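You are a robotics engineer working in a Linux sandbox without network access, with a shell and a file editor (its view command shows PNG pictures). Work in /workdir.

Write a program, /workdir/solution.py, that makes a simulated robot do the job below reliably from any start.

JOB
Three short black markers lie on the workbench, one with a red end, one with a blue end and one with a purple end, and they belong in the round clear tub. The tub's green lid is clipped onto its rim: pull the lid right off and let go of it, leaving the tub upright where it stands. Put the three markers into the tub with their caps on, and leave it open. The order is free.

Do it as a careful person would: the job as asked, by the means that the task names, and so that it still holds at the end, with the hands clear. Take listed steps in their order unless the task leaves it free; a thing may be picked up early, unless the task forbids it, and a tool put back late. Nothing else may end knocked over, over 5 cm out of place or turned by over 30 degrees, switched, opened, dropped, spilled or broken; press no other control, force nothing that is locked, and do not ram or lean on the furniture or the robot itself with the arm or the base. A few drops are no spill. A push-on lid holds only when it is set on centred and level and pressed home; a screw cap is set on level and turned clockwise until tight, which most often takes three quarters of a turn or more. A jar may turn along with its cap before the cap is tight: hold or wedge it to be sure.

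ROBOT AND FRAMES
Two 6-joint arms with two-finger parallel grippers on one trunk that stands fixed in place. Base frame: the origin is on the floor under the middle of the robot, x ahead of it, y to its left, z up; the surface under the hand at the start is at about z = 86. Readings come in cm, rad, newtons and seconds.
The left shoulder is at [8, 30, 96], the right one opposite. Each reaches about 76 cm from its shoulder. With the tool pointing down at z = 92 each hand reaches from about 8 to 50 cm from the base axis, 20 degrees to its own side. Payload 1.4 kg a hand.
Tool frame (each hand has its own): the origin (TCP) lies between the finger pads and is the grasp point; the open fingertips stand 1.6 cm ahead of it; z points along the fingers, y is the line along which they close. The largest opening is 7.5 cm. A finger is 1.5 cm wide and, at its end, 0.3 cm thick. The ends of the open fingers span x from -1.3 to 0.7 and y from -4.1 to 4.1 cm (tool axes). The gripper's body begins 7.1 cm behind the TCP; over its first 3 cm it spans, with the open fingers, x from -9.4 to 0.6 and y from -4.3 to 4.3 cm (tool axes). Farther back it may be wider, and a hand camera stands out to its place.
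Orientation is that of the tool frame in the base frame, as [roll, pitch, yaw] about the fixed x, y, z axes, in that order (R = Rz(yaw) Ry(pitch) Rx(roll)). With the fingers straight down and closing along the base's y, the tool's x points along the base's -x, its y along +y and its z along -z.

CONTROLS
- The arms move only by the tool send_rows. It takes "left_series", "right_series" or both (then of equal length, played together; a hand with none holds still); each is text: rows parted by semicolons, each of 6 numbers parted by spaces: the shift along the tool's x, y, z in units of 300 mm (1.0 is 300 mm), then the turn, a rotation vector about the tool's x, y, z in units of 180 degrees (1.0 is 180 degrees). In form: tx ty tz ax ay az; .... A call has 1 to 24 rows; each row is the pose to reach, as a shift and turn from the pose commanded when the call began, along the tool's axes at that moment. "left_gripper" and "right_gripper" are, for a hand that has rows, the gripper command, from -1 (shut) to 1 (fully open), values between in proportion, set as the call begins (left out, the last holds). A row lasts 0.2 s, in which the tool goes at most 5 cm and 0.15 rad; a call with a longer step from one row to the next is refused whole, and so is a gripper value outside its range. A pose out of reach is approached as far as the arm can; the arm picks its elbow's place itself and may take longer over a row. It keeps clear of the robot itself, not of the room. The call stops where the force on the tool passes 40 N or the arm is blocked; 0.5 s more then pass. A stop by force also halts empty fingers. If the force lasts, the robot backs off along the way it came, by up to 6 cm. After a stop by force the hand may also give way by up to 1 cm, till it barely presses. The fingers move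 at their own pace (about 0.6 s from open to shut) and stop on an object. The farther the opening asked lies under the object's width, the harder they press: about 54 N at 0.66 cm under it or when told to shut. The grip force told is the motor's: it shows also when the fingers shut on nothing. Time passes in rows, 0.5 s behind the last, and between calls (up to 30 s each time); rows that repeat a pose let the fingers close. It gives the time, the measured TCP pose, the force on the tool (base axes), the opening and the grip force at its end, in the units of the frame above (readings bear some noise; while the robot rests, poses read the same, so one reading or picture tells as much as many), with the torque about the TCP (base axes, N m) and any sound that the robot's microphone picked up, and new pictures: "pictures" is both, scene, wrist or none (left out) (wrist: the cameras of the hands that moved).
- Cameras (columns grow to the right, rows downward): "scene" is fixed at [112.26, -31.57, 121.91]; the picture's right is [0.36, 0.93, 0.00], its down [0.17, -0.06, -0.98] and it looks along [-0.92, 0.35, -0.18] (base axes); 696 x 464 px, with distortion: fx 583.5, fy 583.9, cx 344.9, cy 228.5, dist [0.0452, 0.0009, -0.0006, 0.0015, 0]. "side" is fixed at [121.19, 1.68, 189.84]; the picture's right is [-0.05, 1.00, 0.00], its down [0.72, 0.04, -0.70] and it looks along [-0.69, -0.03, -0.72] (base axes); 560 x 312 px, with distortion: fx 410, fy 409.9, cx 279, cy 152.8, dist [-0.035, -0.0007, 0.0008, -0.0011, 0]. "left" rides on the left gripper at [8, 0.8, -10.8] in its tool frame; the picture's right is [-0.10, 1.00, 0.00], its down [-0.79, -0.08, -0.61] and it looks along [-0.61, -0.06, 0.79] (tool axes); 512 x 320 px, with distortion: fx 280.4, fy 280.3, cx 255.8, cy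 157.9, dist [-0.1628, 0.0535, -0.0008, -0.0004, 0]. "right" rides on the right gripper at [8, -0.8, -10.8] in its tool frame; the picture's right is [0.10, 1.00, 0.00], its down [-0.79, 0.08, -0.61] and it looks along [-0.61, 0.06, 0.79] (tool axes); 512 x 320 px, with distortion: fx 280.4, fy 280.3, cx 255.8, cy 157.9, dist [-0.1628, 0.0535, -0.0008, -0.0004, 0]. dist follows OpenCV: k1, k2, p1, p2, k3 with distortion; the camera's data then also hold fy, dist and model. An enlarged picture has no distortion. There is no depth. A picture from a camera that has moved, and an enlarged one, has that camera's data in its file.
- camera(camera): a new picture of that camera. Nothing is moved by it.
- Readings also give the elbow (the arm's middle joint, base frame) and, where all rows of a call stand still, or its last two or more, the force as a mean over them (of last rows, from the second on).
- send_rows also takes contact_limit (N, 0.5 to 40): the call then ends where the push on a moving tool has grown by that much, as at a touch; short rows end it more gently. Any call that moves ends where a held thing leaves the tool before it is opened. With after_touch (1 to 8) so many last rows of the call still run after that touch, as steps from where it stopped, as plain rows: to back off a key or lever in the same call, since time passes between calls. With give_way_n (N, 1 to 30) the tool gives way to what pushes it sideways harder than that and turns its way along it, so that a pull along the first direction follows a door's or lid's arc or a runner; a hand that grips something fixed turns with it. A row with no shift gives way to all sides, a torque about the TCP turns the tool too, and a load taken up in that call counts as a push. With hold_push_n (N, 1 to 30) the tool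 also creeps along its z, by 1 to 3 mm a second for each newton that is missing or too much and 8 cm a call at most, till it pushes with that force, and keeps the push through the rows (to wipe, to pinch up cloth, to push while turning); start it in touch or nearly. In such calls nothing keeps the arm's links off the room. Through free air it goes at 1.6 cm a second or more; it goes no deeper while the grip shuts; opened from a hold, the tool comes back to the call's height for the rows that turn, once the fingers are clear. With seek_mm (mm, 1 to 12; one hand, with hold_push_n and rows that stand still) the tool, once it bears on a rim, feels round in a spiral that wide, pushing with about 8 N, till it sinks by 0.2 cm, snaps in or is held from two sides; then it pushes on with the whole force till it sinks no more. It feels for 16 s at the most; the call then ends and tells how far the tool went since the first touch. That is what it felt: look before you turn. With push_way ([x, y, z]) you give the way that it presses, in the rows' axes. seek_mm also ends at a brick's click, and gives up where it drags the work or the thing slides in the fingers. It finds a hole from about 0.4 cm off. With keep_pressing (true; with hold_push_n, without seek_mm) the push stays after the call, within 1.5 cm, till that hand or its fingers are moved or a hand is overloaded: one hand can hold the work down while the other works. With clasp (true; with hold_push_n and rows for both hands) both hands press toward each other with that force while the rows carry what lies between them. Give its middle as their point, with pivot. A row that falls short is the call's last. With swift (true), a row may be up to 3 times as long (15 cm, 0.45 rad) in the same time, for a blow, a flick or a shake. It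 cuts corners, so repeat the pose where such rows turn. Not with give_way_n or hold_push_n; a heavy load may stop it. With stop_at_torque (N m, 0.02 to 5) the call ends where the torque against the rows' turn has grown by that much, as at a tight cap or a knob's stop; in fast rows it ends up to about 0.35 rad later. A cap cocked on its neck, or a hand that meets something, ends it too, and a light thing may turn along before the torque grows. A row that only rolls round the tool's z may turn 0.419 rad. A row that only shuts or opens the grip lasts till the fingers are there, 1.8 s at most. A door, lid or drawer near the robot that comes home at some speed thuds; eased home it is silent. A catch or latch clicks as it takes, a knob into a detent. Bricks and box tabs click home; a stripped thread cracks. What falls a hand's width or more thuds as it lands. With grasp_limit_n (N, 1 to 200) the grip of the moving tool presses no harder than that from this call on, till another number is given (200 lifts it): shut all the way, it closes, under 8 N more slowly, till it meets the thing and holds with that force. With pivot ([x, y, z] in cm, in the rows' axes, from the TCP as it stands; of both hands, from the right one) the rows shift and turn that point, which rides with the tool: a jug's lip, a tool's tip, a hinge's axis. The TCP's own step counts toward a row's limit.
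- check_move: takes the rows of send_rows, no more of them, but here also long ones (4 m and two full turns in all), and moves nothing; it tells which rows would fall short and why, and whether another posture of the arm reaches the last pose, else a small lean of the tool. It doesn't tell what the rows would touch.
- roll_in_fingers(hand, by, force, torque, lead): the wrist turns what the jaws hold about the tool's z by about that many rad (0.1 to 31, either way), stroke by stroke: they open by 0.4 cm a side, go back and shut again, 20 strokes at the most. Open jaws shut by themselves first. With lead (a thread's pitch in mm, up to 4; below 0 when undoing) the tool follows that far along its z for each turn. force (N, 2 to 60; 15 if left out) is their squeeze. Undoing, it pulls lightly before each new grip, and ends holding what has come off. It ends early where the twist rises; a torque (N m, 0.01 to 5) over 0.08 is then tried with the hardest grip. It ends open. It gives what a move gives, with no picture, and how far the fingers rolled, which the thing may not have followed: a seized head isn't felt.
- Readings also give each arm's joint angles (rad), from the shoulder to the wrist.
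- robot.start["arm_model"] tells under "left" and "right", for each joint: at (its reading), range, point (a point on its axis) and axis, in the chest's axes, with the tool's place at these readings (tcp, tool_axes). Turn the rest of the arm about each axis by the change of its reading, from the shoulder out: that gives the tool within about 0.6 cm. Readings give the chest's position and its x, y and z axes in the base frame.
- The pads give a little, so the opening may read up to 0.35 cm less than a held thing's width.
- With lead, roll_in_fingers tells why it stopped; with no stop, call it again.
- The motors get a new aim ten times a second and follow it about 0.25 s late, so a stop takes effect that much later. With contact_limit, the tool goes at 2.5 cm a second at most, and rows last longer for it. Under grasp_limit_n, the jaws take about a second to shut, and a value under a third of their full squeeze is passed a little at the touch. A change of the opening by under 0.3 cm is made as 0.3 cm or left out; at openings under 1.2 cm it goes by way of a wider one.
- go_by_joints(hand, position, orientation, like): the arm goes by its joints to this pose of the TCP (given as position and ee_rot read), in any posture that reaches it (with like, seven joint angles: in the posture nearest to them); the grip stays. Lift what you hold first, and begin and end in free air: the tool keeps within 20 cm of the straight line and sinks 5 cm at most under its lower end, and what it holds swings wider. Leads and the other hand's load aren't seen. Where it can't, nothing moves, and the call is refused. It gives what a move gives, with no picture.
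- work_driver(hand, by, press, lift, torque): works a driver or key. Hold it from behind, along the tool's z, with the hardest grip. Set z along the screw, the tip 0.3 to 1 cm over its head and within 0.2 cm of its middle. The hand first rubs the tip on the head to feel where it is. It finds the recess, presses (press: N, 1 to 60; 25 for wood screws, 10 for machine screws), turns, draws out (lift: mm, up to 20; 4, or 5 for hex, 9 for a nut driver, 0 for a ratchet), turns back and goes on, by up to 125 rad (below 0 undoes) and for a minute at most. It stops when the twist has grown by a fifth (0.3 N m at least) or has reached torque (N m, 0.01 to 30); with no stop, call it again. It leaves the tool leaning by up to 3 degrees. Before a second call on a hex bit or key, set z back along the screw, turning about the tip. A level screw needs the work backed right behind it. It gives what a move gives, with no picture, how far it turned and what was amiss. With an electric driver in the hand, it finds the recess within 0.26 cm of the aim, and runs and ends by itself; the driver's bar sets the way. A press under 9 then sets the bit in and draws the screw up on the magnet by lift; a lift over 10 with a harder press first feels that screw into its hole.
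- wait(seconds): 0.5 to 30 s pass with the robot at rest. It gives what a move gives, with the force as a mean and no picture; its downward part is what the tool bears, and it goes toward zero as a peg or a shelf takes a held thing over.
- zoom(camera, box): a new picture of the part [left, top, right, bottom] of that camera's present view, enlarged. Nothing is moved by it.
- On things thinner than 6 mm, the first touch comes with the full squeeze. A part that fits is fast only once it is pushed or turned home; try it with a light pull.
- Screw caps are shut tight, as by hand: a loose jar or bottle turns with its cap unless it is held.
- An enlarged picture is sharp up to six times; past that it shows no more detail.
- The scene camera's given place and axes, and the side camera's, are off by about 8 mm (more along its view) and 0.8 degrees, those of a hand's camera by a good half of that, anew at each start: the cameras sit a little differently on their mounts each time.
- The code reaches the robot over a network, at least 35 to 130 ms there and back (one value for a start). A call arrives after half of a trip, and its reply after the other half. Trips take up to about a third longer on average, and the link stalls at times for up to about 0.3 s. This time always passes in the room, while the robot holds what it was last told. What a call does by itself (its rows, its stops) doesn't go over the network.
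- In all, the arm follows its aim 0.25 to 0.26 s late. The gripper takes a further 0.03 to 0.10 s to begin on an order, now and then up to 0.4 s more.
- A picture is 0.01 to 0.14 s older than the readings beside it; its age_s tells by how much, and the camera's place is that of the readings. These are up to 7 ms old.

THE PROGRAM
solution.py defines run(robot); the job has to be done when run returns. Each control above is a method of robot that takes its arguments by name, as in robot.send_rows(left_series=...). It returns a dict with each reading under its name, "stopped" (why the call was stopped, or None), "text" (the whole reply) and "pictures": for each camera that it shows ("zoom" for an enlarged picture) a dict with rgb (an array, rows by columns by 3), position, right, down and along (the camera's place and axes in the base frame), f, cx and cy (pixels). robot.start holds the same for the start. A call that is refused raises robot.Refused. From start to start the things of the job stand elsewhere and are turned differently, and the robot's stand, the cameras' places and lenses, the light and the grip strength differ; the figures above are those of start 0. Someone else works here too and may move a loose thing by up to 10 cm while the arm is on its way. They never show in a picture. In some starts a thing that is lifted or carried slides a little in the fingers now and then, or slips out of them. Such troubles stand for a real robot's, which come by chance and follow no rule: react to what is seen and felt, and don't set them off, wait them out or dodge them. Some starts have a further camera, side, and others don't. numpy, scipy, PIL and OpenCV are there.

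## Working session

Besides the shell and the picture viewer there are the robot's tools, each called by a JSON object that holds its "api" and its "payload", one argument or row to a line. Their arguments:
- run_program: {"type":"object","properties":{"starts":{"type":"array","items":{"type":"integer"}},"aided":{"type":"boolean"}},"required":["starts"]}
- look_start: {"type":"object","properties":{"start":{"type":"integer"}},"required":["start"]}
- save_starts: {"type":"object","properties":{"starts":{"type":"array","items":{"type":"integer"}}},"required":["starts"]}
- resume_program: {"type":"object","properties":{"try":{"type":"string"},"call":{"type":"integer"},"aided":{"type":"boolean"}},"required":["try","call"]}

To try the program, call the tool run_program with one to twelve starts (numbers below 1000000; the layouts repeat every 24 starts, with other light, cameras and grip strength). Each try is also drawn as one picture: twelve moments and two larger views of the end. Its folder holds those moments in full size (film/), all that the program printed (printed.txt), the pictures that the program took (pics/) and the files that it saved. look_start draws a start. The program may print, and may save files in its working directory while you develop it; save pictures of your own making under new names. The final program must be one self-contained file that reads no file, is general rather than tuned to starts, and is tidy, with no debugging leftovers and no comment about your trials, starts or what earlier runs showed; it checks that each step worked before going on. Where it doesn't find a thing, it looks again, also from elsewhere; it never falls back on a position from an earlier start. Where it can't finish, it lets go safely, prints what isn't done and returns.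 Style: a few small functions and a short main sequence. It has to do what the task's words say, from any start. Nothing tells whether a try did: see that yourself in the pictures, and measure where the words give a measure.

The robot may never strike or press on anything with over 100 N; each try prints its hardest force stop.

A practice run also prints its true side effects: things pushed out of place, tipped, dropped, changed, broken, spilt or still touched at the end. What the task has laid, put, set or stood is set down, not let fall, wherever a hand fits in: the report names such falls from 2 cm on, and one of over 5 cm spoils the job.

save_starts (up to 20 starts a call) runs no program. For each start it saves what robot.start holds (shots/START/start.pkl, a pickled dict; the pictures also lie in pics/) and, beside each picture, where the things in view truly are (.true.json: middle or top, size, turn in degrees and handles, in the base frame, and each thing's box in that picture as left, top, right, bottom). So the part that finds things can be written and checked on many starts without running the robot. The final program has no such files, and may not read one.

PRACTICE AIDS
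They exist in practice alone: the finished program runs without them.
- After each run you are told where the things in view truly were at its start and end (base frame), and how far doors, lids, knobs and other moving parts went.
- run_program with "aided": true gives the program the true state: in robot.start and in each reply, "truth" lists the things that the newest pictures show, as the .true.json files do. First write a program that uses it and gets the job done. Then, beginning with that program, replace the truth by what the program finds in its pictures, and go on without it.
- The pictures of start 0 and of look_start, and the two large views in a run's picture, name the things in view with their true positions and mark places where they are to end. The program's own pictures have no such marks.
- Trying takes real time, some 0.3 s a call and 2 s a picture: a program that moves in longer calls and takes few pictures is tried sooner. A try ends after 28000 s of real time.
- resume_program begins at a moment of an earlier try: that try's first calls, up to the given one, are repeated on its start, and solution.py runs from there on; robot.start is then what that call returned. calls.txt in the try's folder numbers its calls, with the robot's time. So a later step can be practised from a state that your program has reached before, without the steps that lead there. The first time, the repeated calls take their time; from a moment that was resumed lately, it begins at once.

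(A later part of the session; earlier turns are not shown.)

```bash
cd /workdir; cat > truth.py <<'E'
import json,glob,sys
def truth(s):
    seen=[]
    for f in sorted(glob.glob(f'/workdir/shots/{s}/pics/*.true.json')):
        for t in json.load(open(f))['things']:
            if not any(t['name']==u['name'] and t['centre']==u['centre'] for u in seen): seen.append(t)
    return seen
if __name__=='__main__':
  import pickle
  for s in range(24):
    st=pickle.load(open(f'shots/{s}/start.pkl','rb'))
    print('==',s,st['left_position'],st['right_position'],st['chest position'],[ (c,list(map(float,p['position']))) for c,p in st['pictures'].items() if c in('scene','side')])
    T=truth(s)
    for t in T:
        if t['name'] in('parts tub','mini marker','marker cap','parts tub lid'): print('  ',t['name'],t['centre'],t.get('size'),t.get('yaw'),t.get('foot_top_z'))
    print('   others:',[(t['name'],t['centre'][:2]) for t in T if t['name'] not in('parts tub','mini marker','marker cap','parts tub lid')])
E
python3 truth.py
```

```text
== 0 [39.81, 29.95, 88.68] [39.85, -30.03, 88.55] [-0.02, -0.0, 96.0] [('scene', [112.26, -31.57, 121.91]), ('side', [121.19, 1.68, 189.84])]
   parts tub [50.1, -11.9, 91.5] [11.0, 10.7, 10.9] 95.0 [86.0, 96.9]
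   mini marker [47.3, 0.0, 86.9] [1.7, 1.7, 7.5] -90.0 [86.0, 87.8]
   mini marker [53.3, 6.0, 86.9] [1.7, 1.7, 7.5] -90.0 [86.0, 87.8]
   mini marker [47.3, 13.0, 86.9] [1.7, 1.7, 7.5] -90.0 [86.0, 87.8]
   marker cap [44.3, 13.0, 86.9] [1.7, 1.8, 3.0] -90.0 [86.0, 87.8]
   parts tub lid [50.1, -11.9, 96.7] [11.7, 11.7, 1.1] 95.0 [96.1, 97.2]
   marker cap [50.3, 6.0, 86.9] [1.7, 1.8, 3.0] -90.0 [86.0, 87.8]
   marker cap [44.3, 0.0, 86.9] [1.7, 1.8, 3.0] -90.0 [86.0, 87.8]
   others: [('thick printed peg', [65.5, -29.5]), ('printed peg', [67.0, -24.5]), ('printed hook', [68.1, -36.6]), ('model kit runner', [71.0, 21.0]), ('model gear', [72.5, 24.2]), ('model wheel', [69.7, 18.3]), ('bent steel tab', [72.2, 37.0]), ('index card', [68.0, -11.5])]
== 1 [39.83, 30.07, 88.66] [39.91, -30.03, 88.63] [0.01, 0.01, 95.98] [('scene', [92.24, -53.01, 133.49]), ('side', [79.69, 33.55, 167.79])]
   parts tub [49.6, -17.3, 91.5] [11.0, 10.7, 10.9] 46.0 [86.0, 96.9]
   mini marker [42.3, 0.0, 86.9] [1.7, 1.7, 7.5] -90.0 [86.0, 87.8]
   mini marker [48.3, 6.0, 86.9] [1.7, 1.7, 7.5] -90.0 [86.0, 87.8]
   mini marker [42.3, 13.0, 86.9] [1.7, 1.7, 7.5] -90.0 [86.0, 87.8]
   marker cap [39.3, 13.0, 86.9] [1.7, 1.8, 3.0] -90.0 [86.0, 87.8]
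   parts tub lid [49.6, -17.3, 96.7] [11.7, 11.7, 1.1] 46.0 [96.1, 97.2]
   marker cap [45.3, 6.0, 86.9] [1.7, 1.8, 3.0] -90.0 [86.0, 87.8]
   marker cap [39.3, 0.0, 86.9] [1.7, 1.8, 3.0] -90.0 [86.0, 87.8]
   others: [('thick printed peg', [60.5, -29.5]), ('printed peg', [62.0, -24.5]), ('printed hook', [63.1, -36.6]), ('model gear', [67.5, 24.2]), ('model kit runner', [66.0, 21.0]), ('bent steel tab', [67.2, 37.0]), ('model wheel', [64.7, 18.3]), ('index card', [63.0, -11.5])]
== 2 [39.48, 30.42, 88.86] [37.9, -40.89, 88.49] [-0.01, 0.01, 96.0] [('scene', [77.49, -77.18, 123.63]), ('side', [90.88, 25.42, 164.87])]
   parts tub [44.8, -25.5, 91.5] [11.0, 10.7, 10.9] 134.0 [86.0, 96.9]
   mini marker [42.3, 0.0, 86.9] [1.7, 1.7, 7.5] -90.0 [86.0, 87.8]
   mini marker [48.3, 6.0, 86.9] [1.7, 1.7, 7.5] -90.0 [86.0, 87.8]
   mini marker [42.3, 13.0, 86.9] [1.7, 1.7, 7.5] -90.0 [86.0, 87.8]
   marker cap [39.3, 13.0, 86.9] [1.7, 1.8, 3.0] -90.0 [86.0, 87.8]
   parts tub lid [44.8, -25.5, 96.7] [11.7, 11.7, 1.1] 134.0 [96.1, 97.2]
   marker cap [45.3, 6.0, 86.9] [1.7, 1.8, 3.0] -90.0 [86.0, 87.8]
   marker cap [39.3, 0.0, 86.9] [1.7, 1.8, 3.0] -90.0 [86.0, 87.8]
   others: [('thick printed peg', [60.5, -29.5]), ('printed hook', [63.1, -36.6]), ('model gear', [67.5, 24.2]), ('model kit runner', [66.0, 21.0]), ('bent steel tab', [67.2, 37.0]), ('model wheel', [64.7, 18.3]), ('printed peg', [62.0, -24.5]), ('printed roller', [67.8, 41.4])]
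== 3 [39.76, 30.21, 88.54] [39.77, -30.25, 88.41] [0.02, 0.0, 96.01] [('scene', [118.68, -31.77, 128.32]), ('side', [21.61, 40.09, 174.01])]
   parts tub [59.6, -9.5, 91.5] [11.0, 10.7, 10.9] -7.0 [86.0, 96.9]
   mini marker [52.3, 0.0, 86.9] [1.7, 1.7, 7.5] -90.0 [86.0, 87.8]
   mini marker [58.3, 6.0, 86.9] [1.7, 1.7, 7.5] -90.0 [86.0, 87.8]
   mini marker [52.3, 13.0, 86.9] [1.7, 1.7, 7.5] -90.0 [86.0, 87.8]
   marker cap [49.3, 13.0, 86.9] [1.7, 1.8, 3.0] -90.0 [86.0, 87.8]
   marker cap [55.3, 6.0, 86.9] [1.7, 1.8, 3.0] -90.0 [86.0, 87.8]
   parts tub lid [59.6, -9.5, 96.7] [11.7, 11.7, 1.1] -7.0 [96.1, 97.2]
   marker cap [49.3, 0.0, 86.9] [1.7, 1.8, 3.0] -90.0 [86.0, 87.8]
   others: [('thick printed peg', [70.5, -29.5]), ('printed peg', [72.0, -24.5]), ('printed hook', [73.1, -36.6]), ('model kit runner', [76.0, 21.0]), ('model wheel', [74.7, 18.3]), ('model gear', [77.5, 24.2]), ('index card', [73.0, -11.5]), ('printed roller', [77.8, 41.4])]
== 4 [39.73, 30.13, 88.57] [30.69, -30.06, 88.46] [0.01, 0.01, 96.01] [('scene', [108.25, -28.0, 138.93]), ('side', [42.46, -47.22, 173.79])]
   parts tub [46.2, -25.0, 91.5] [11.0, 10.7, 10.9] 2.0 [86.0, 96.9]
   mini marker [47.3, 0.0, 86.9] [1.7, 1.7, 7.5] -90.0 [86.0, 87.8]
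   mini marker [53.3, 6.0, 86.9] [1.7, 1.7, 7.5] -90.0 [86.0, 87.8]
   mini marker [47.3, 13.0, 86.9] [1.7, 1.7, 7.5] -90.0 [86.0, 87.8]
   marker cap [44.3, 13.0, 86.9] [1.7, 1.8, 3.0] -90.0 [86.0, 87.8]
   parts tub lid [46.2, -25.0, 96.7] [11.7, 11.7, 1.1] 2.0 [96.1, 97.2]
   marker cap [50.3, 6.0, 86.9] [1.7, 1.8, 3.0] -90.0 [86.0, 87.8]
   marker cap [44.3, 0.0, 86.9] [1.7, 1.8, 3.0] -90.0 [86.0, 87.8]
   others: [('model kit runner', [71.0, 21.0]), ('model gear', [72.5, 24.2]), ('model wheel', [69.7, 18.3]), ('thick printed peg', [65.5, -29.5]), ('printed roller', [72.8, 41.4]), ('printed peg', [67.0, -24.5]), ('slotted bracket', [73.2, 49.5]), ('index card', [68.5, 3.5])]
== 5 [39.59, 29.95, 88.64] [39.75, -30.16, 88.45] [-0.01, -0.01, 96.0] [('scene', [119.18, -21.95, 134.4]), ('side', [102.29, 35.4, 154.07])]
   parts tub [56.7, -11.8, 91.5] [11.0, 10.7, 10.9] -57.0 [86.0, 96.9]
   mini marker [52.3, 0.0, 86.9] [1.7, 1.7, 7.5] -90.0 [86.0, 87.8]
   mini marker [58.3, 6.0, 86.9] [1.7, 1.7, 7.5] -90.0 [86.0, 87.8]
   mini marker [52.3, 13.0, 86.9] [1.7, 1.7, 7.5] -90.0 [86.0, 87.8]
   marker cap [49.3, 13.0, 86.9] [1.7, 1.8, 3.0] -90.0 [86.0, 87.8]
   parts tub lid [56.7, -11.8, 96.7] [11.7, 11.7, 1.1] -57.0 [96.1, 97.2]
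   marker cap [55.3, 6.0, 86.9] [1.7, 1.8, 3.0] -90.0 [86.0, 87.8]
   marker cap [49.3, 0.0, 86.9] [1.7, 1.8, 3.0] -90.0 [86.0, 87.8]
   others: [('thick printed peg', [70.5, -29.5]), ('printed peg', [72.0, -24.5]), ('printed hook', [73.1, -36.6]), ('model kit runner', [76.0, 21.0]), ('model wheel', [74.7, 18.3]), ('model gear', [77.5, 24.2]), ('index card', [73.0, -11.5]), ('printed hook', [80.1, -27.9])]
== 6 [39.64, 30.01, 88.62] [39.72, -29.96, 88.53] [0.01, -0.01, 95.99] [('scene', [102.44, -32.52, 138.94]), ('side', [89.2, 28.89, 160.88])]
   parts tub [47.8, -9.0, 91.5] [11.0, 10.7, 10.9] 95.0 [86.0, 96.9]
   mini marker [42.3, 0.0, 86.9] [1.7, 1.7, 7.5] -90.0 [86.0, 87.8]
   mini marker [48.3, 6.0, 86.9] [1.7, 1.7, 7.5] -90.0 [86.0, 87.8]
   mini marker [42.3, 13.0, 86.9] [1.7, 1.7, 7.5] -90.0 [86.0, 87.8]
   marker cap [39.3, 13.0, 86.9] [1.7, 1.8, 3.0] -90.0 [86.0, 87.8]
   parts tub lid [47.8, -9.0, 96.7] [11.7, 11.7, 1.1] 95.0 [96.1, 97.2]
   marker cap [45.3, 6.0, 86.9] [1.7, 1.8, 3.0] -90.0 [86.0, 87.8]
   marker cap [39.3, 0.0, 86.9] [1.7, 1.8, 3.0] -90.0 [86.0, 87.8]
   others: [('thick printed peg', [60.5, -29.5]), ('printed peg', [62.0, -24.5]), ('printed hook', [63.1, -36.6]), ('model gear', [67.5, 24.2]), ('model kit runner', [66.0, 21.0]), ('model wheel', [64.7, 18.3]), ('index card', [63.0, -11.5]), ('printed hook', [70.1, -27.9])]
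== 7 [39.88, 30.09, 88.69] [39.91, -29.93, 88.55] [0.0, -0.01, 95.98] [('scene', [104.56, -42.52, 137.16]), ('side', [21.82, -67.97, 198.87])]
   parts tub [57.0, -20.2, 91.5] [11.0, 10.7, 10.9] -86.0 [86.0, 96.9]
   mini marker [47.3, -5.0, 86.9] [1.7, 1.7, 7.5] -90.0 [86.0, 87.8]
   mini marker [53.3, 1.0, 86.9] [1.7, 1.7, 7.5] -90.0 [86.0, 87.8]
   mini marker [47.3, 8.0, 86.9] [1.7, 1.7, 7.5] -90.0 [86.0, 87.8]
   parts tub lid [57.0, -20.2, 96.7] [11.7, 11.7, 1.1] -86.0 [96.1, 97.2]
   marker cap [44.3, 8.0, 86.9] [1.7, 1.8, 3.0] -90.0 [86.0, 87.8]
   marker cap [44.3, -5.0, 86.9] [1.7, 1.8, 3.0] -90.0 [86.0, 87.8]
   marker cap [50.3, 1.0, 86.9] [1.7, 1.8, 3.0] -90.0 [86.0, 87.8]
   others: [('thick printed peg', [65.5, -34.5]), ('printed peg', [67.0, -29.5]), ('printed hook', [68.1, -41.6]), ('index card', [68.0, -16.5]), ('bent steel tab', [72.2, 32.0]), ('printed roller', [72.8, 36.4]), ('model gear', [72.5, 19.2]), ('model kit runner', [71.0, 16.0])]
== 8 [39.78, 29.92, 88.61] [39.97, -29.76, 88.54] [0.0, -0.01, 96.01] [('scene', [109.6, -32.35, 133.37]), ('side', [7.04, -43.52, 165.9])]
   parts tub [52.9, -16.5, 91.5] [11.0, 10.7, 10.9] 172.0 [86.0, 96.9]
   mini marker [47.3, 0.0, 86.9] [1.7, 1.7, 7.5] -90.0 [86.0, 87.8]
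   mini marker [53.3, 6.0, 86.9] [1.7, 1.7, 7.5] -90.0 [86.0, 87.8]
   mini marker [47.3, 13.0, 86.9] [1.7, 1.7, 7.5] -90.0 [86.0, 87.8]
   marker cap [44.3, 13.0, 86.9] [1.7, 1.8, 3.0] -90.0 [86.0, 87.8]
   parts tub lid [52.9, -16.5, 96.7] [11.7, 11.7, 1.1] 172.0 [96.1, 97.2]
   marker cap [50.3, 6.0, 86.9] [1.7, 1.8, 3.0] -90.0 [86.0, 87.8]
   marker cap [44.3, 0.0, 86.9] [1.7, 1.8, 3.0] -90.0 [86.0, 87.8]
   others: [('thick printed peg', [65.5, -29.5]), ('printed hook', [68.1, -36.6]), ('model kit runner', [71.0, 21.0]), ('model gear', [72.5, 24.2]), ('model wheel', [69.7, 18.3]), ('index card', [68.0, -11.5]), ('printed roller', [72.8, 41.4]), ('printed hook', [75.1, -27.9])]
== 9 [39.81, 29.96, 88.63] [39.7, -30.09, 88.52] [0.01, -0.01, 95.99] [('scene', [114.51, -7.28, 136.9]), ('side', [90.73, -58.93, 193.29])]
   parts tub [48.7, -8.3, 91.5] [11.0, 10.7, 10.9] 53.0 [86.0, 96.9]
   mini marker [47.3, 5.0, 86.9] [1.7, 1.7, 7.5] -90.0 [86.0, 87.8]
   mini marker [53.3, 11.0, 86.9] [1.7, 1.7, 7.5] -90.0 [86.0, 87.8]
   mini marker [47.3, 18.0, 86.9] [1.7, 1.7, 7.5] -90.0 [86.0, 87.8]
   marker cap [44.3, 18.0, 86.9] [1.7, 1.8, 3.0] -90.0 [86.0, 87.8]
   marker cap [50.3, 11.0, 86.9] [1.7, 1.8, 3.0] -90.0 [86.0, 87.8]
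   parts tub lid [48.7, -8.3, 96.7] [11.7, 11.7, 1.1] 53.0 [96.1, 97.2]
   marker cap [44.3, 5.0, 86.9] [1.7, 1.8, 3.0] -90.0 [86.0, 87.8]
   others: [('thick printed peg', [65.5, -24.5]), ('printed peg', [67.0, -19.5]), ('model wheel', [69.7, 23.3]), ('model kit runner', [71.0, 26.0]), ('model gear', [72.5, 29.2]), ('bent steel tab', [72.2, 42.0]), ('index card', [68.5, 8.5]), ('printed hook', [75.1, -22.9])]
== 10 [39.67, 30.05, 88.57] [39.77, -30.27, 88.5] [0.02, 0.0, 96.0] [('scene', [109.38, 2.85, 139.08]), ('side', [73.54, 48.73, 159.47])]
   parts tub [44.2, -10.6, 91.5] [11.0, 10.7, 10.9] 87.0 [86.0, 96.9]
   mini marker [42.3, 0.0, 86.9] [1.7, 1.7, 7.5] -90.0 [86.0, 87.8]
   mini marker [48.3, 6.0, 86.9] [1.7, 1.7, 7.5] -90.0 [86.0, 87.8]
   mini marker [42.3, 13.0, 86.9] [1.7, 1.7, 7.5] -90.0 [86.0, 87.8]
   marker cap [39.3, 13.0, 86.9] [1.7, 1.8, 3.0] -90.0 [86.0, 87.8]
   parts tub lid [44.2, -10.6, 96.7] [11.7, 11.7, 1.1] 87.0 [96.1, 97.2]
   marker cap [45.3, 6.0, 86.9] [1.7, 1.8, 3.0] -90.0 [86.0, 87.8]
   marker cap [39.3, 0.0, 86.9] [1.7, 1.8, 3.0] -90.0 [86.0, 87.8]
   others: [('thick printed peg', [60.5, -29.5]), ('printed peg', [62.0, -24.5]), ('printed hook', [63.1, -36.6]), ('model kit runner', [66.0, 21.0]), ('index card', [63.0, -11.5]), ('printed hook', [70.1, -27.9]), ('printed test cube', [71.0, -38.5]), ('slotted bracket', [68.2, 49.5])]
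== 11 [39.72, 30.09, 88.53] [30.69, -30.06, 88.5] [-0.0, 0.01, 96.0] [('scene', [76.56, -72.99, 127.2]), ('side', [87.62, 36.51, 167.59])]
   parts tub [50.1, -22.8, 91.5] [11.0, 10.7, 10.9] -17.0 [86.0, 96.9]
   mini marker [52.3, 0.0, 86.9] [1.7, 1.7, 7.5] -90.0 [86.0, 87.8]
   mini marker [58.3, 6.0, 86.9] [1.7, 1.7, 7.5] -90.0 [86.0, 87.8]
   mini marker [52.3, 13.0, 86.9] [1.7, 1.7, 7.5] -90.0 [86.0, 87.8]
   marker cap [49.3, 13.0, 86.9] [1.7, 1.8, 3.0] -90.0 [86.0, 87.8]
   parts tub lid [50.1, -22.8, 96.7] [11.7, 11.7, 1.1] -17.0 [96.1, 97.2]
   marker cap [55.3, 6.0, 86.9] [1.7, 1.8, 3.0] -90.0 [86.0, 87.8]
   marker cap [49.3, 0.0, 86.9] [1.7, 1.8, 3.0] -90.0 [86.0, 87.8]
   others: [('model kit runner', [76.0, 21.0]), ('model wheel', [74.7, 18.3]), ('model gear', [77.5, 24.2]), ('bent steel tab', [77.2, 37.0]), ('printed roller', [77.8, 41.4]), ('thick printed peg', [70.5, -29.5]), ('printed peg', [72.0, -24.5]), ('printed hook', [73.1, -36.6])]
== 12 [39.79, 29.74, 88.63] [30.62, -29.99, 88.46] [0.01, -0.01, 96.0] [('scene', [83.65, -61.7, 136.72]), ('side', [90.34, -56.1, 196.18])]
   parts tub [46.9, -22.7, 91.5] [11.0, 10.7, 10.9] -31.0 [86.0, 96.9]
   mini marker [47.3, -5.0, 86.9] [1.7, 1.7, 7.5] -90.0 [86.0, 87.8]
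   mini marker [53.3, 1.0, 86.9] [1.7, 1.7, 7.5] -90.0 [86.0, 87.8]
   mini marker [47.3, 8.0, 86.9] [1.7, 1.7, 7.5] -90.0 [86.0, 87.8]
   parts tub lid [46.9, -22.7, 96.7] [11.7, 11.7, 1.1] -31.0 [96.1, 97.2]
   marker cap [44.3, 8.0, 86.9] [1.7, 1.8, 3.0] -90.0 [86.0, 87.8]
   marker cap [44.3, -5.0, 86.9] [1.7, 1.8, 3.0] -90.0 [86.0, 87.8]
   marker cap [50.3, 1.0, 86.9] [1.7, 1.8, 3.0] -90.0 [86.0, 87.8]
   others: [('bent steel tab', [72.2, 32.0]), ('printed roller', [72.8, 36.4]), ('model gear', [72.5, 19.2]), ('model kit runner', [71.0, 16.0]), ('model wheel', [69.7, 13.3]), ('thick printed peg', [65.5, -34.5]), ('small socket screw', [72.8, 42.2]), ('printed peg', [67.0, -29.5])]
== 13 [39.74, 29.71, 88.47] [30.5, -29.97, 88.41] [-0.0, 0.01, 96.0] [('scene', [110.45, -41.65, 126.13]), ('side', [18.68, -57.88, 161.16])]
   parts tub [47.4, -21.8, 91.5] [11.0, 10.7, 10.9] 62.0 [86.0, 96.9]
   mini marker [52.3, -5.0, 86.9] [1.7, 1.7, 7.5] -90.0 [86.0, 87.8]
   mini marker [58.3, 1.0, 86.9] [1.7, 1.7, 7.5] -90.0 [86.0, 87.8]
   mini marker [52.3, 8.0, 86.9] [1.7, 1.7, 7.5] -90.0 [86.0, 87.8]
   parts tub lid [47.4, -21.8, 96.7] [11.7, 11.7, 1.1] 62.0 [96.1, 97.2]
   marker cap [49.3, 8.0, 86.9] [1.7, 1.8, 3.0] -90.0 [86.0, 87.8]
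   marker cap [49.3, -5.0, 86.9] [1.7, 1.8, 3.0] -90.0 [86.0, 87.8]
   marker cap [55.3, 1.0, 86.9] [1.7, 1.8, 3.0] -90.0 [86.0, 87.8]
   others: [('model gear', [77.5, 19.2]), ('printed roller', [77.8, 36.4]), ('model kit runner', [76.0, 16.0]), ('model wheel', [74.7, 13.3]), ('thick printed peg', [70.5, -34.5]), ('slotted bracket', [78.2, 44.5]), ('printed peg', [72.0, -29.5]), ('printed hook', [73.1, -41.6])]
== 14 [39.44, 29.95, 88.97] [39.86, -29.95, 88.59] [0.02, -0.01, 96.01] [('scene', [97.55, -53.27, 125.96]), ('side', [75.53, 54.19, 155.52])]
   parts tub [52.6, -14.7, 91.5] [11.0, 10.7, 10.9] 86.0 [86.0, 96.9]
   mini marker [47.3, 5.0, 86.9] [1.7, 1.7, 7.5] -90.0 [86.0, 87.8]
   mini marker [53.3, 11.0, 86.9] [1.7, 1.7, 7.5] -90.0 [86.0, 87.8]
   mini marker [47.3, 18.0, 86.9] [1.7, 1.7, 7.5] -90.0 [86.0, 87.8]
   marker cap [44.3, 18.0, 86.9] [1.7, 1.8, 3.0] -90.0 [86.0, 87.8]
   parts tub lid [52.6, -14.7, 96.7] [11.7, 11.7, 1.1] 86.0 [96.1, 97.2]
   marker cap [50.3, 11.0, 86.9] [1.7, 1.8, 3.0] -90.0 [86.0, 87.8]
   marker cap [44.3, 5.0, 86.9] [1.7, 1.8, 3.0] -90.0 [86.0, 87.8]
   others: [('thick printed peg', [65.5, -24.5]), ('printed hook', [68.1, -31.6]), ('printed peg', [67.0, -19.5]), ('model wheel', [69.7, 23.3]), ('model kit runner', [71.0, 26.0]), ('model gear', [72.5, 29.2]), ('index card', [68.5, 8.5]), ('printed test cube', [76.0, -33.5])]
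== 15 [39.67, 29.75, 88.58] [39.46, -30.01, 88.53] [0.01, -0.01, 96.01] [('scene', [101.71, -51.1, 139.38]), ('side', [113.07, 16.15, 152.33])]
   parts tub [52.7, -11.8, 91.5] [11.0, 10.7, 10.9] -88.0 [86.0, 96.9]
   mini marker [57.3, 0.0, 86.9] [1.7, 1.7, 7.5] -90.0 [86.0, 87.8]
   mini marker [63.3, 6.0, 86.9] [1.7, 1.7, 7.5] -90.0 [86.0, 87.8]
   mini marker [57.3, 13.0, 86.9] [1.7, 1.7, 7.5] -90.0 [86.0, 87.8]
   marker cap [54.3, 13.0, 86.9] [1.7, 1.8, 3.0] -90.0 [86.0, 87.8]
   parts tub lid [52.7, -11.8, 96.7] [11.7, 11.7, 1.1] -88.0 [96.1, 97.2]
   marker cap [60.3, 6.0, 86.9] [1.7, 1.8, 3.0] -90.0 [86.0, 87.8]
   marker cap [54.3, 0.0, 86.9] [1.7, 1.8, 3.0] -90.0 [86.0, 87.8]
   others: [('thick printed peg', [75.5, -29.5]), ('printed peg', [77.0, -24.5]), ('printed hook', [78.1, -36.6]), ('model wheel', [79.7, 18.3]), ('model kit runner', [81.0, 21.0]), ('index card', [78.0, -11.5])]
== 16 [39.79, 30.08, 88.56] [39.44, -29.99, 88.46] [-0.01, 0.0, 96.0] [('scene', [108.2, -48.28, 121.31]), ('side', [73.77, 44.39, 169.23])]
   parts tub [54.4, -15.3, 91.5] [11.0, 10.7, 10.9] -6.0 [86.0, 96.9]
   mini marker [52.3, -5.0, 86.9] [1.7, 1.7, 7.5] -90.0 [86.0, 87.8]
   mini marker [58.3, 1.0, 86.9] [1.7, 1.7, 7.5] -90.0 [86.0, 87.8]
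   mini marker [52.3, 8.0, 86.9] [1.7, 1.7, 7.5] -90.0 [86.0, 87.8]
   parts tub lid [54.4, -15.3, 96.7] [11.7, 11.7, 1.1] -6.0 [96.1, 97.2]
   marker cap [49.3, 8.0, 86.9] [1.7, 1.8, 3.0] -90.0 [86.0, 87.8]
   marker cap [49.3, -5.0, 86.9] [1.7, 1.8, 3.0] -90.0 [86.0, 87.8]
   marker cap [55.3, 1.0, 86.9] [1.7, 1.8, 3.0] -90.0 [86.0, 87.8]
   others: [('thick printed peg', [70.5, -34.5]), ('printed peg', [72.0, -29.5]), ('printed hook', [73.1, -41.6]), ('index card', [73.0, -16.5]), ('model gear', [77.5, 19.2]), ('model kit runner', [76.0, 16.0]), ('model wheel', [74.7, 13.3]), ('printed hook', [80.1, -32.9])]
== 17 [40.02, 29.95, 88.65] [30.48, -30.13, 88.4] [-0.01, -0.02, 96.0] [('scene', [114.33, -33.6, 127.71]), ('side', [44.22, -57.42, 166.96])]
   parts tub [54.0, -22.3, 91.5] [11.0, 10.7, 10.9] 69.0 [86.0, 96.9]
   mini marker [47.3, 0.0, 86.9] [1.7, 1.7, 7.5] -90.0 [86.0, 87.8]
   mini marker [53.3, 6.0, 86.9] [1.7, 1.7, 7.5] -90.0 [86.0, 87.8]
   mini marker [47.3, 13.0, 86.9] [1.7, 1.7, 7.5] -90.0 [86.0, 87.8]
   marker cap [44.3, 13.0, 86.9] [1.7, 1.8, 3.0] -90.0 [86.0, 87.8]
   marker cap [50.3, 6.0, 86.9] [1.7, 1.8, 3.0] -90.0 [86.0, 87.8]
   parts tub lid [54.0, -22.3, 96.7] [11.7, 11.7, 1.1] 69.0 [96.1, 97.2]
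   marker cap [44.3, 0.0, 86.9] [1.7, 1.8, 3.0] -90.0 [86.0, 87.8]
   others: [('model kit runner', [71.0, 21.0]), ('model gear', [72.5, 24.2]), ('model wheel', [69.7, 18.3]), ('printed roller', [72.8, 41.4]), ('thick printed peg', [65.5, -29.5]), ('printed peg', [67.0, -24.5]), ('slotted bracket', [73.2, 49.5]), ('index card', [68.5, 3.5])]
== 18 [39.88, 29.73, 88.65] [39.43, -30.04, 88.52] [-0.01, 0.01, 96.01] [('scene', [103.28, -46.33, 133.67]), ('side', [2.28, -55.02, 200.88])]
   parts tub [49.1, -14.3, 91.5] [11.0, 10.7, 10.9] -125.0 [86.0, 96.9]
   mini marker [52.3, 0.0, 86.9] [1.7, 1.7, 7.5] -90.0 [86.0, 87.8]
   mini marker [58.3, 6.0, 86.9] [1.7, 1.7, 7.5] -90.0 [86.0, 87.8]
   mini marker [52.3, 13.0, 86.9] [1.7, 1.7, 7.5] -90.0 [86.0, 87.8]
   marker cap [49.3, 13.0, 86.9] [1.7, 1.8, 3.0] -90.0 [86.0, 87.8]
   parts tub lid [49.1, -14.3, 96.7] [11.7, 11.7, 1.1] -125.0 [96.1, 97.2]
   marker cap [55.3, 6.0, 86.9] [1.7, 1.8, 3.0] -90.0 [86.0, 87.8]
   marker cap [49.3, 0.0, 86.9] [1.7, 1.8, 3.0] -90.0 [86.0, 87.8]
   others: [('thick printed peg', [70.5, -29.5]), ('printed peg', [72.0, -24.5]), ('printed hook', [73.1, -36.6]), ('model kit runner', [76.0, 21.0]), ('model wheel', [74.7, 18.3]), ('model gear', [77.5, 24.2]), ('index card', [73.0, -11.5]), ('printed roller', [77.8, 41.4])]
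== 19 [39.72, 30.13, 88.62] [39.79, -30.3, 88.5] [-0.02, -0.0, 96.01] [('scene', [91.71, -54.84, 119.92]), ('side', [84.33, -13.08, 169.78])]
   parts tub [39.9, -8.5, 91.5] [11.0, 10.7, 10.9] 112.0 [86.0, 96.9]
   mini marker [42.3, 5.0, 86.9] [1.7, 1.7, 7.5] -90.0 [86.0, 87.8]
   mini marker [48.3, 11.0, 86.9] [1.7, 1.7, 7.5] -90.0 [86.0, 87.8]
   mini marker [42.3, 18.0, 86.9] [1.7, 1.7, 7.5] -90.0 [86.0, 87.8]
   marker cap [39.3, 18.0, 86.9] [1.7, 1.8, 3.0] -90.0 [86.0, 87.8]
   marker cap [45.3, 11.0, 86.9] [1.7, 1.8, 3.0] -90.0 [86.0, 87.8]
   parts tub lid [39.9, -8.5, 96.7] [11.7, 11.7, 1.1] 112.0 [96.1, 97.2]
   marker cap [39.3, 5.0, 86.9] [1.7, 1.8, 3.0] -90.0 [86.0, 87.8]
   others: [('thick printed peg', [60.5, -24.5]), ('model wheel', [64.7, 23.3]), ('model kit runner', [66.0, 26.0]), ('model gear', [67.5, 29.2]), ('bent steel tab', [67.2, 42.0]), ('index card', [63.5, 8.5]), ('printed roller', [67.8, 46.4]), ('index card', [63.0, -6.5])]
== 20 [39.77, 30.06, 88.6] [39.79, -29.92, 88.48] [-0.02, 0.01, 95.99] [('scene', [58.83, -4.39, 188.62]), ('side', [0.2, -52.19, 200.14])]
   parts tub [61.4, -14.6, 91.5] [11.0, 10.7, 10.9] -20.0 [86.0, 96.9]
   mini marker [52.3, -5.0, 86.9] [1.7, 1.7, 7.5] -90.0 [86.0, 87.8]
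   mini marker [58.3, 1.0, 86.9] [1.7, 1.7, 7.5] -90.0 [86.0, 87.8]
   mini marker [52.3, 8.0, 86.9] [1.7, 1.7, 7.5] -90.0 [86.0, 87.8]
   marker cap [49.3, 8.0, 86.9] [1.7, 1.8, 3.0] -90.0 [86.0, 87.8]
   marker cap [49.3, -5.0, 86.9] [1.7, 1.8, 3.0] -90.0 [86.0, 87.8]
   parts tub lid [61.4, -14.6, 96.7] [11.7, 11.7, 1.1] -20.0 [96.1, 97.2]
   marker cap [55.3, 1.0, 86.9] [1.7, 1.8, 3.0] -90.0 [86.0, 87.8]
   others: [('thick printed peg', [70.5, -34.5]), ('printed peg', [72.0, -29.5]), ('printed hook', [73.1, -41.6]), ('index card', [73.0, -16.5]), ('bent steel tab', [77.2, 32.0]), ('printed roller', [77.8, 36.4]), ('model gear', [77.5, 19.2]), ('model kit runner', [76.0, 16.0])]
== 21 [39.8, 29.94, 88.58] [39.71, -30.06, 88.5] [0.0, -0.01, 96.0] [('scene', [93.54, -59.59, 120.81]), ('side', [95.04, 40.56, 151.72])]
   parts tub [53.1, -16.6, 91.5] [11.0, 10.7, 10.9] 106.0 [86.0, 96.9]
   mini marker [47.3, 10.0, 86.9] [1.7, 1.7, 7.5] -90.0 [86.0, 87.8]
   mini marker [53.3, 16.0, 86.9] [1.7, 1.7, 7.5] -90.0 [86.0, 87.8]
   mini marker [47.3, 23.0, 86.9] [1.7, 1.7, 7.5] -90.0 [86.0, 87.8]
   marker cap [44.3, 23.0, 86.9] [1.7, 1.8, 3.0] -90.0 [86.0, 87.8]
   marker cap [50.3, 16.0, 86.9] [1.7, 1.8, 3.0] -90.0 [86.0, 87.8]
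   marker cap [44.3, 10.0, 86.9] [1.7, 1.8, 3.0] -90.0 [86.0, 87.8]
   parts tub lid [53.1, -16.6, 96.7] [11.7, 11.7, 1.1] 106.0 [96.1, 97.2]
   others: [('thick printed peg', [65.5, -19.5]), ('printed hook', [68.1, -26.6]), ('model wheel', [69.7, 28.3]), ('model kit runner', [71.0, 31.0]), ('printed peg', [67.0, -14.5]), ('model gear', [72.5, 34.2]), ('index card', [68.5, 13.5]), ('bench scale tare button', [67.9, -50.5])]
== 22 [39.78, 29.96, 88.64] [30.65, -30.25, 88.45] [-0.01, 0.01, 96.0] [('scene', [84.14, -69.87, 133.94]), ('side', [79.15, 39.0, 171.02])]
   parts tub [54.6, -26.7, 91.5] [11.0, 10.7, 10.9] -48.0 [86.0, 96.9]
   mini marker [47.3, 0.0, 86.9] [1.7, 1.7, 7.5] -90.0 [86.0, 87.8]
   mini marker [53.3, 6.0, 86.9] [1.7, 1.7, 7.5] -90.0 [86.0, 87.8]
   mini marker [47.3, 13.0, 86.9] [1.7, 1.7, 7.5] -90.0 [86.0, 87.8]
   marker cap [44.3, 13.0, 86.9] [1.7, 1.8, 3.0] -90.0 [86.0, 87.8]
   parts tub lid [54.6, -26.7, 96.7] [11.7, 11.7, 1.1] -48.0 [96.1, 97.2]
   marker cap [50.3, 6.0, 86.9] [1.7, 1.8, 3.0] -90.0 [86.0, 87.8]
   marker cap [44.3, 0.0, 86.9] [1.7, 1.8, 3.0] -90.0 [86.0, 87.8]
   others: [('model kit runner', [71.0, 21.0]), ('model gear', [72.5, 24.2]), ('model wheel', [69.7, 18.3]), ('bent steel tab', [72.2, 37.0]), ('thick printed peg', [65.5, -29.5]), ('printed roller', [72.8, 41.4]), ('printed peg', [67.0, -24.5]), ('printed hook', [68.1, -36.6])]
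== 23 [39.89, 30.29, 88.55] [30.6, -30.08, 88.44] [0.02, -0.0, 95.99] [('scene', [108.76, -16.76, 141.18]), ('side', [48.31, -49.55, 171.1])]
   parts tub [48.4, -21.9, 91.5] [11.0, 10.7, 10.9] -22.0 [86.0, 96.9]
   mini marker [42.3, 0.0, 86.9] [1.7, 1.7, 7.5] -90.0 [86.0, 87.8]
   mini marker [48.3, 6.0, 86.9] [1.7, 1.7, 7.5] -90.0 [86.0, 87.8]
   mini marker [42.3, 13.0, 86.9] [1.7, 1.7, 7.5] -90.0 [86.0, 87.8]
   marker cap [39.3, 13.0, 86.9] [1.7, 1.8, 3.0] -90.0 [86.0, 87.8]
   parts tub lid [48.4, -21.9, 96.7] [11.7, 11.7, 1.1] -22.0 [96.1, 97.2]
   marker cap [45.3, 6.0, 86.9] [1.7, 1.8, 3.0] -90.0 [86.0, 87.8]
   marker cap [39.3, 0.0, 86.9] [1.7, 1.8, 3.0] -90.0 [86.0, 87.8]
   others: [('model gear', [67.5, 24.2]), ('model kit runner', [66.0, 21.0]), ('model wheel', [64.7, 18.3]), ('thick printed peg', [60.5, -29.5]), ('printed roller', [67.8, 41.4]), ('printed peg', [62.0, -24.5]), ('slotted bracket', [68.2, 49.5]), ('big socket screw', [67.8, 52.0])]
```

```bash
cd /workdir; cat > mont.py <<'E'
import cv2,numpy as np
def mont(ims,cols,w,h,labels=None):
    out=[]
    for i,im in enumerate(ims):
        s=min(w/im.shape[1],h/im.shape[0])
        r=cv2.resize(im,None,fx=s,fy=s,interpolation=cv2.INTER_AREA if s<1 else cv2.INTER_CUBIC)
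        c=np.zeros((h,w,3),np.uint8); c[:min(h,r.shape[0]),:min(w,r.shape[1])]=r[:h,:w]
        if labels: cv2.putText(c,str(labels[i]),(4,18),cv2.FONT_HERSHEY_SIMPLEX,0.6,(0,255,255),2)
        out.append(c)
    while len(out)%cols: out.append(np.zeros((h,w,3),np.uint8))
    return np.vstack([np.hstack(out[i:i+cols]) for i in range(0,len(out),cols)])
E
mkdir -p v; python3 -c "
import pickle,cv2
from mont import mont
S=[pickle.load(open(f'shots/{s}/start.pkl','rb')) for s in range(24)]
for k in range(2):
  r=range(12*k,12*k+12)
  cv2.imwrite(f'v/scene{k}.png',mont([S[s]['pictures']['scene']['rgb'][:,:,::-1] for s in r],3,600,400,list(r)))
print([list(s['pictures']) for s in S])
print([s['pictures']['scene']['rgb'].shape for s in S])
print([(s['pictures']['left']['f'],s['pictures']['left']['rgb'].shape) for s in S])
"
```

```text
[['scene', 'right', 'left', 'side'], ['scene', 'right', 'left', 'side'], ['scene', 'right', 'left', 'side'], ['scene', 'right', 'left', 'side'], ['scene', 'right', 'left', 'side'], ['scene', 'right', 'left', 'side'], ['scene', 'right', 'left', 'side'], ['scene', 'right', 'left', 'side'], ['scene', 'right', 'left', 'side'], ['scene', 'right', 'left', 'side'], ['scene', 'right', 'left', 'side'], ['scene', 'right', 'left', 'side'], ['scene', 'right', 'left', 'side'], ['scene', 'right', 'left', 'side'], ['scene', 'right', 'left', 'side'], ['scene', 'right', 'left', 'side'], ['scene', 'right', 'left', 'side'], ['scene', 'right', 'left', 'side'], ['scene', 'right', 'left', 'side'], ['scene', 'right', 'left', 'side'], ['scene', 'right', 'left', 'side'], ['scene', 'right', 'left', 'side'], ['scene', 'right', 'left', 'side'], ['scene', 'right', 'left', 'side']]
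[(464, 696, 3), (464, 696, 3), (464, 696, 3), (464, 696, 3), (464, 696, 3), (464, 696, 3), (464, 696, 3), (464, 696, 3), (464, 696, 3), (464, 696, 3), (464, 696, 3), (464, 696, 3), (464, 696, 3), (464, 696, 3), (464, 696, 3), (464, 696, 3), (464, 696, 3), (464, 696, 3), (464, 696, 3), (464, 696, 3), (464, 696, 3), (464, 696, 3), (464, 696, 3), (464, 696, 3)]
[(280.4, (320, 512, 3)), (280.4, (320, 512, 3)), (280.4, (320, 512, 3)), (280.4, (320, 512, 3)), (280.4, (320, 512, 3)), (280.4, (320, 512, 3)), (280.4, (320, 512, 3)), (280.4, (320, 512, 3)), (280.4, (320, 512, 3)), (280.4, (320, 512, 3)), (280.4, (320, 512, 3)), (280.4, (320, 512, 3)), (280.4, (320, 512, 3)), (280.4, (320, 512, 3)), (280.4, (320, 512, 3)), (280.4, (320, 512, 3)), (280.4, (320, 512, 3)), (280.4, (320, 512, 3)), (280.4, (320, 512, 3)), (280.4, (320, 512, 3)), (280.4, (320, 512, 3)), (280.4, (320, 512, 3)), (280.4, (320, 512, 3)), (280.4, (320, 512, 3))]
```

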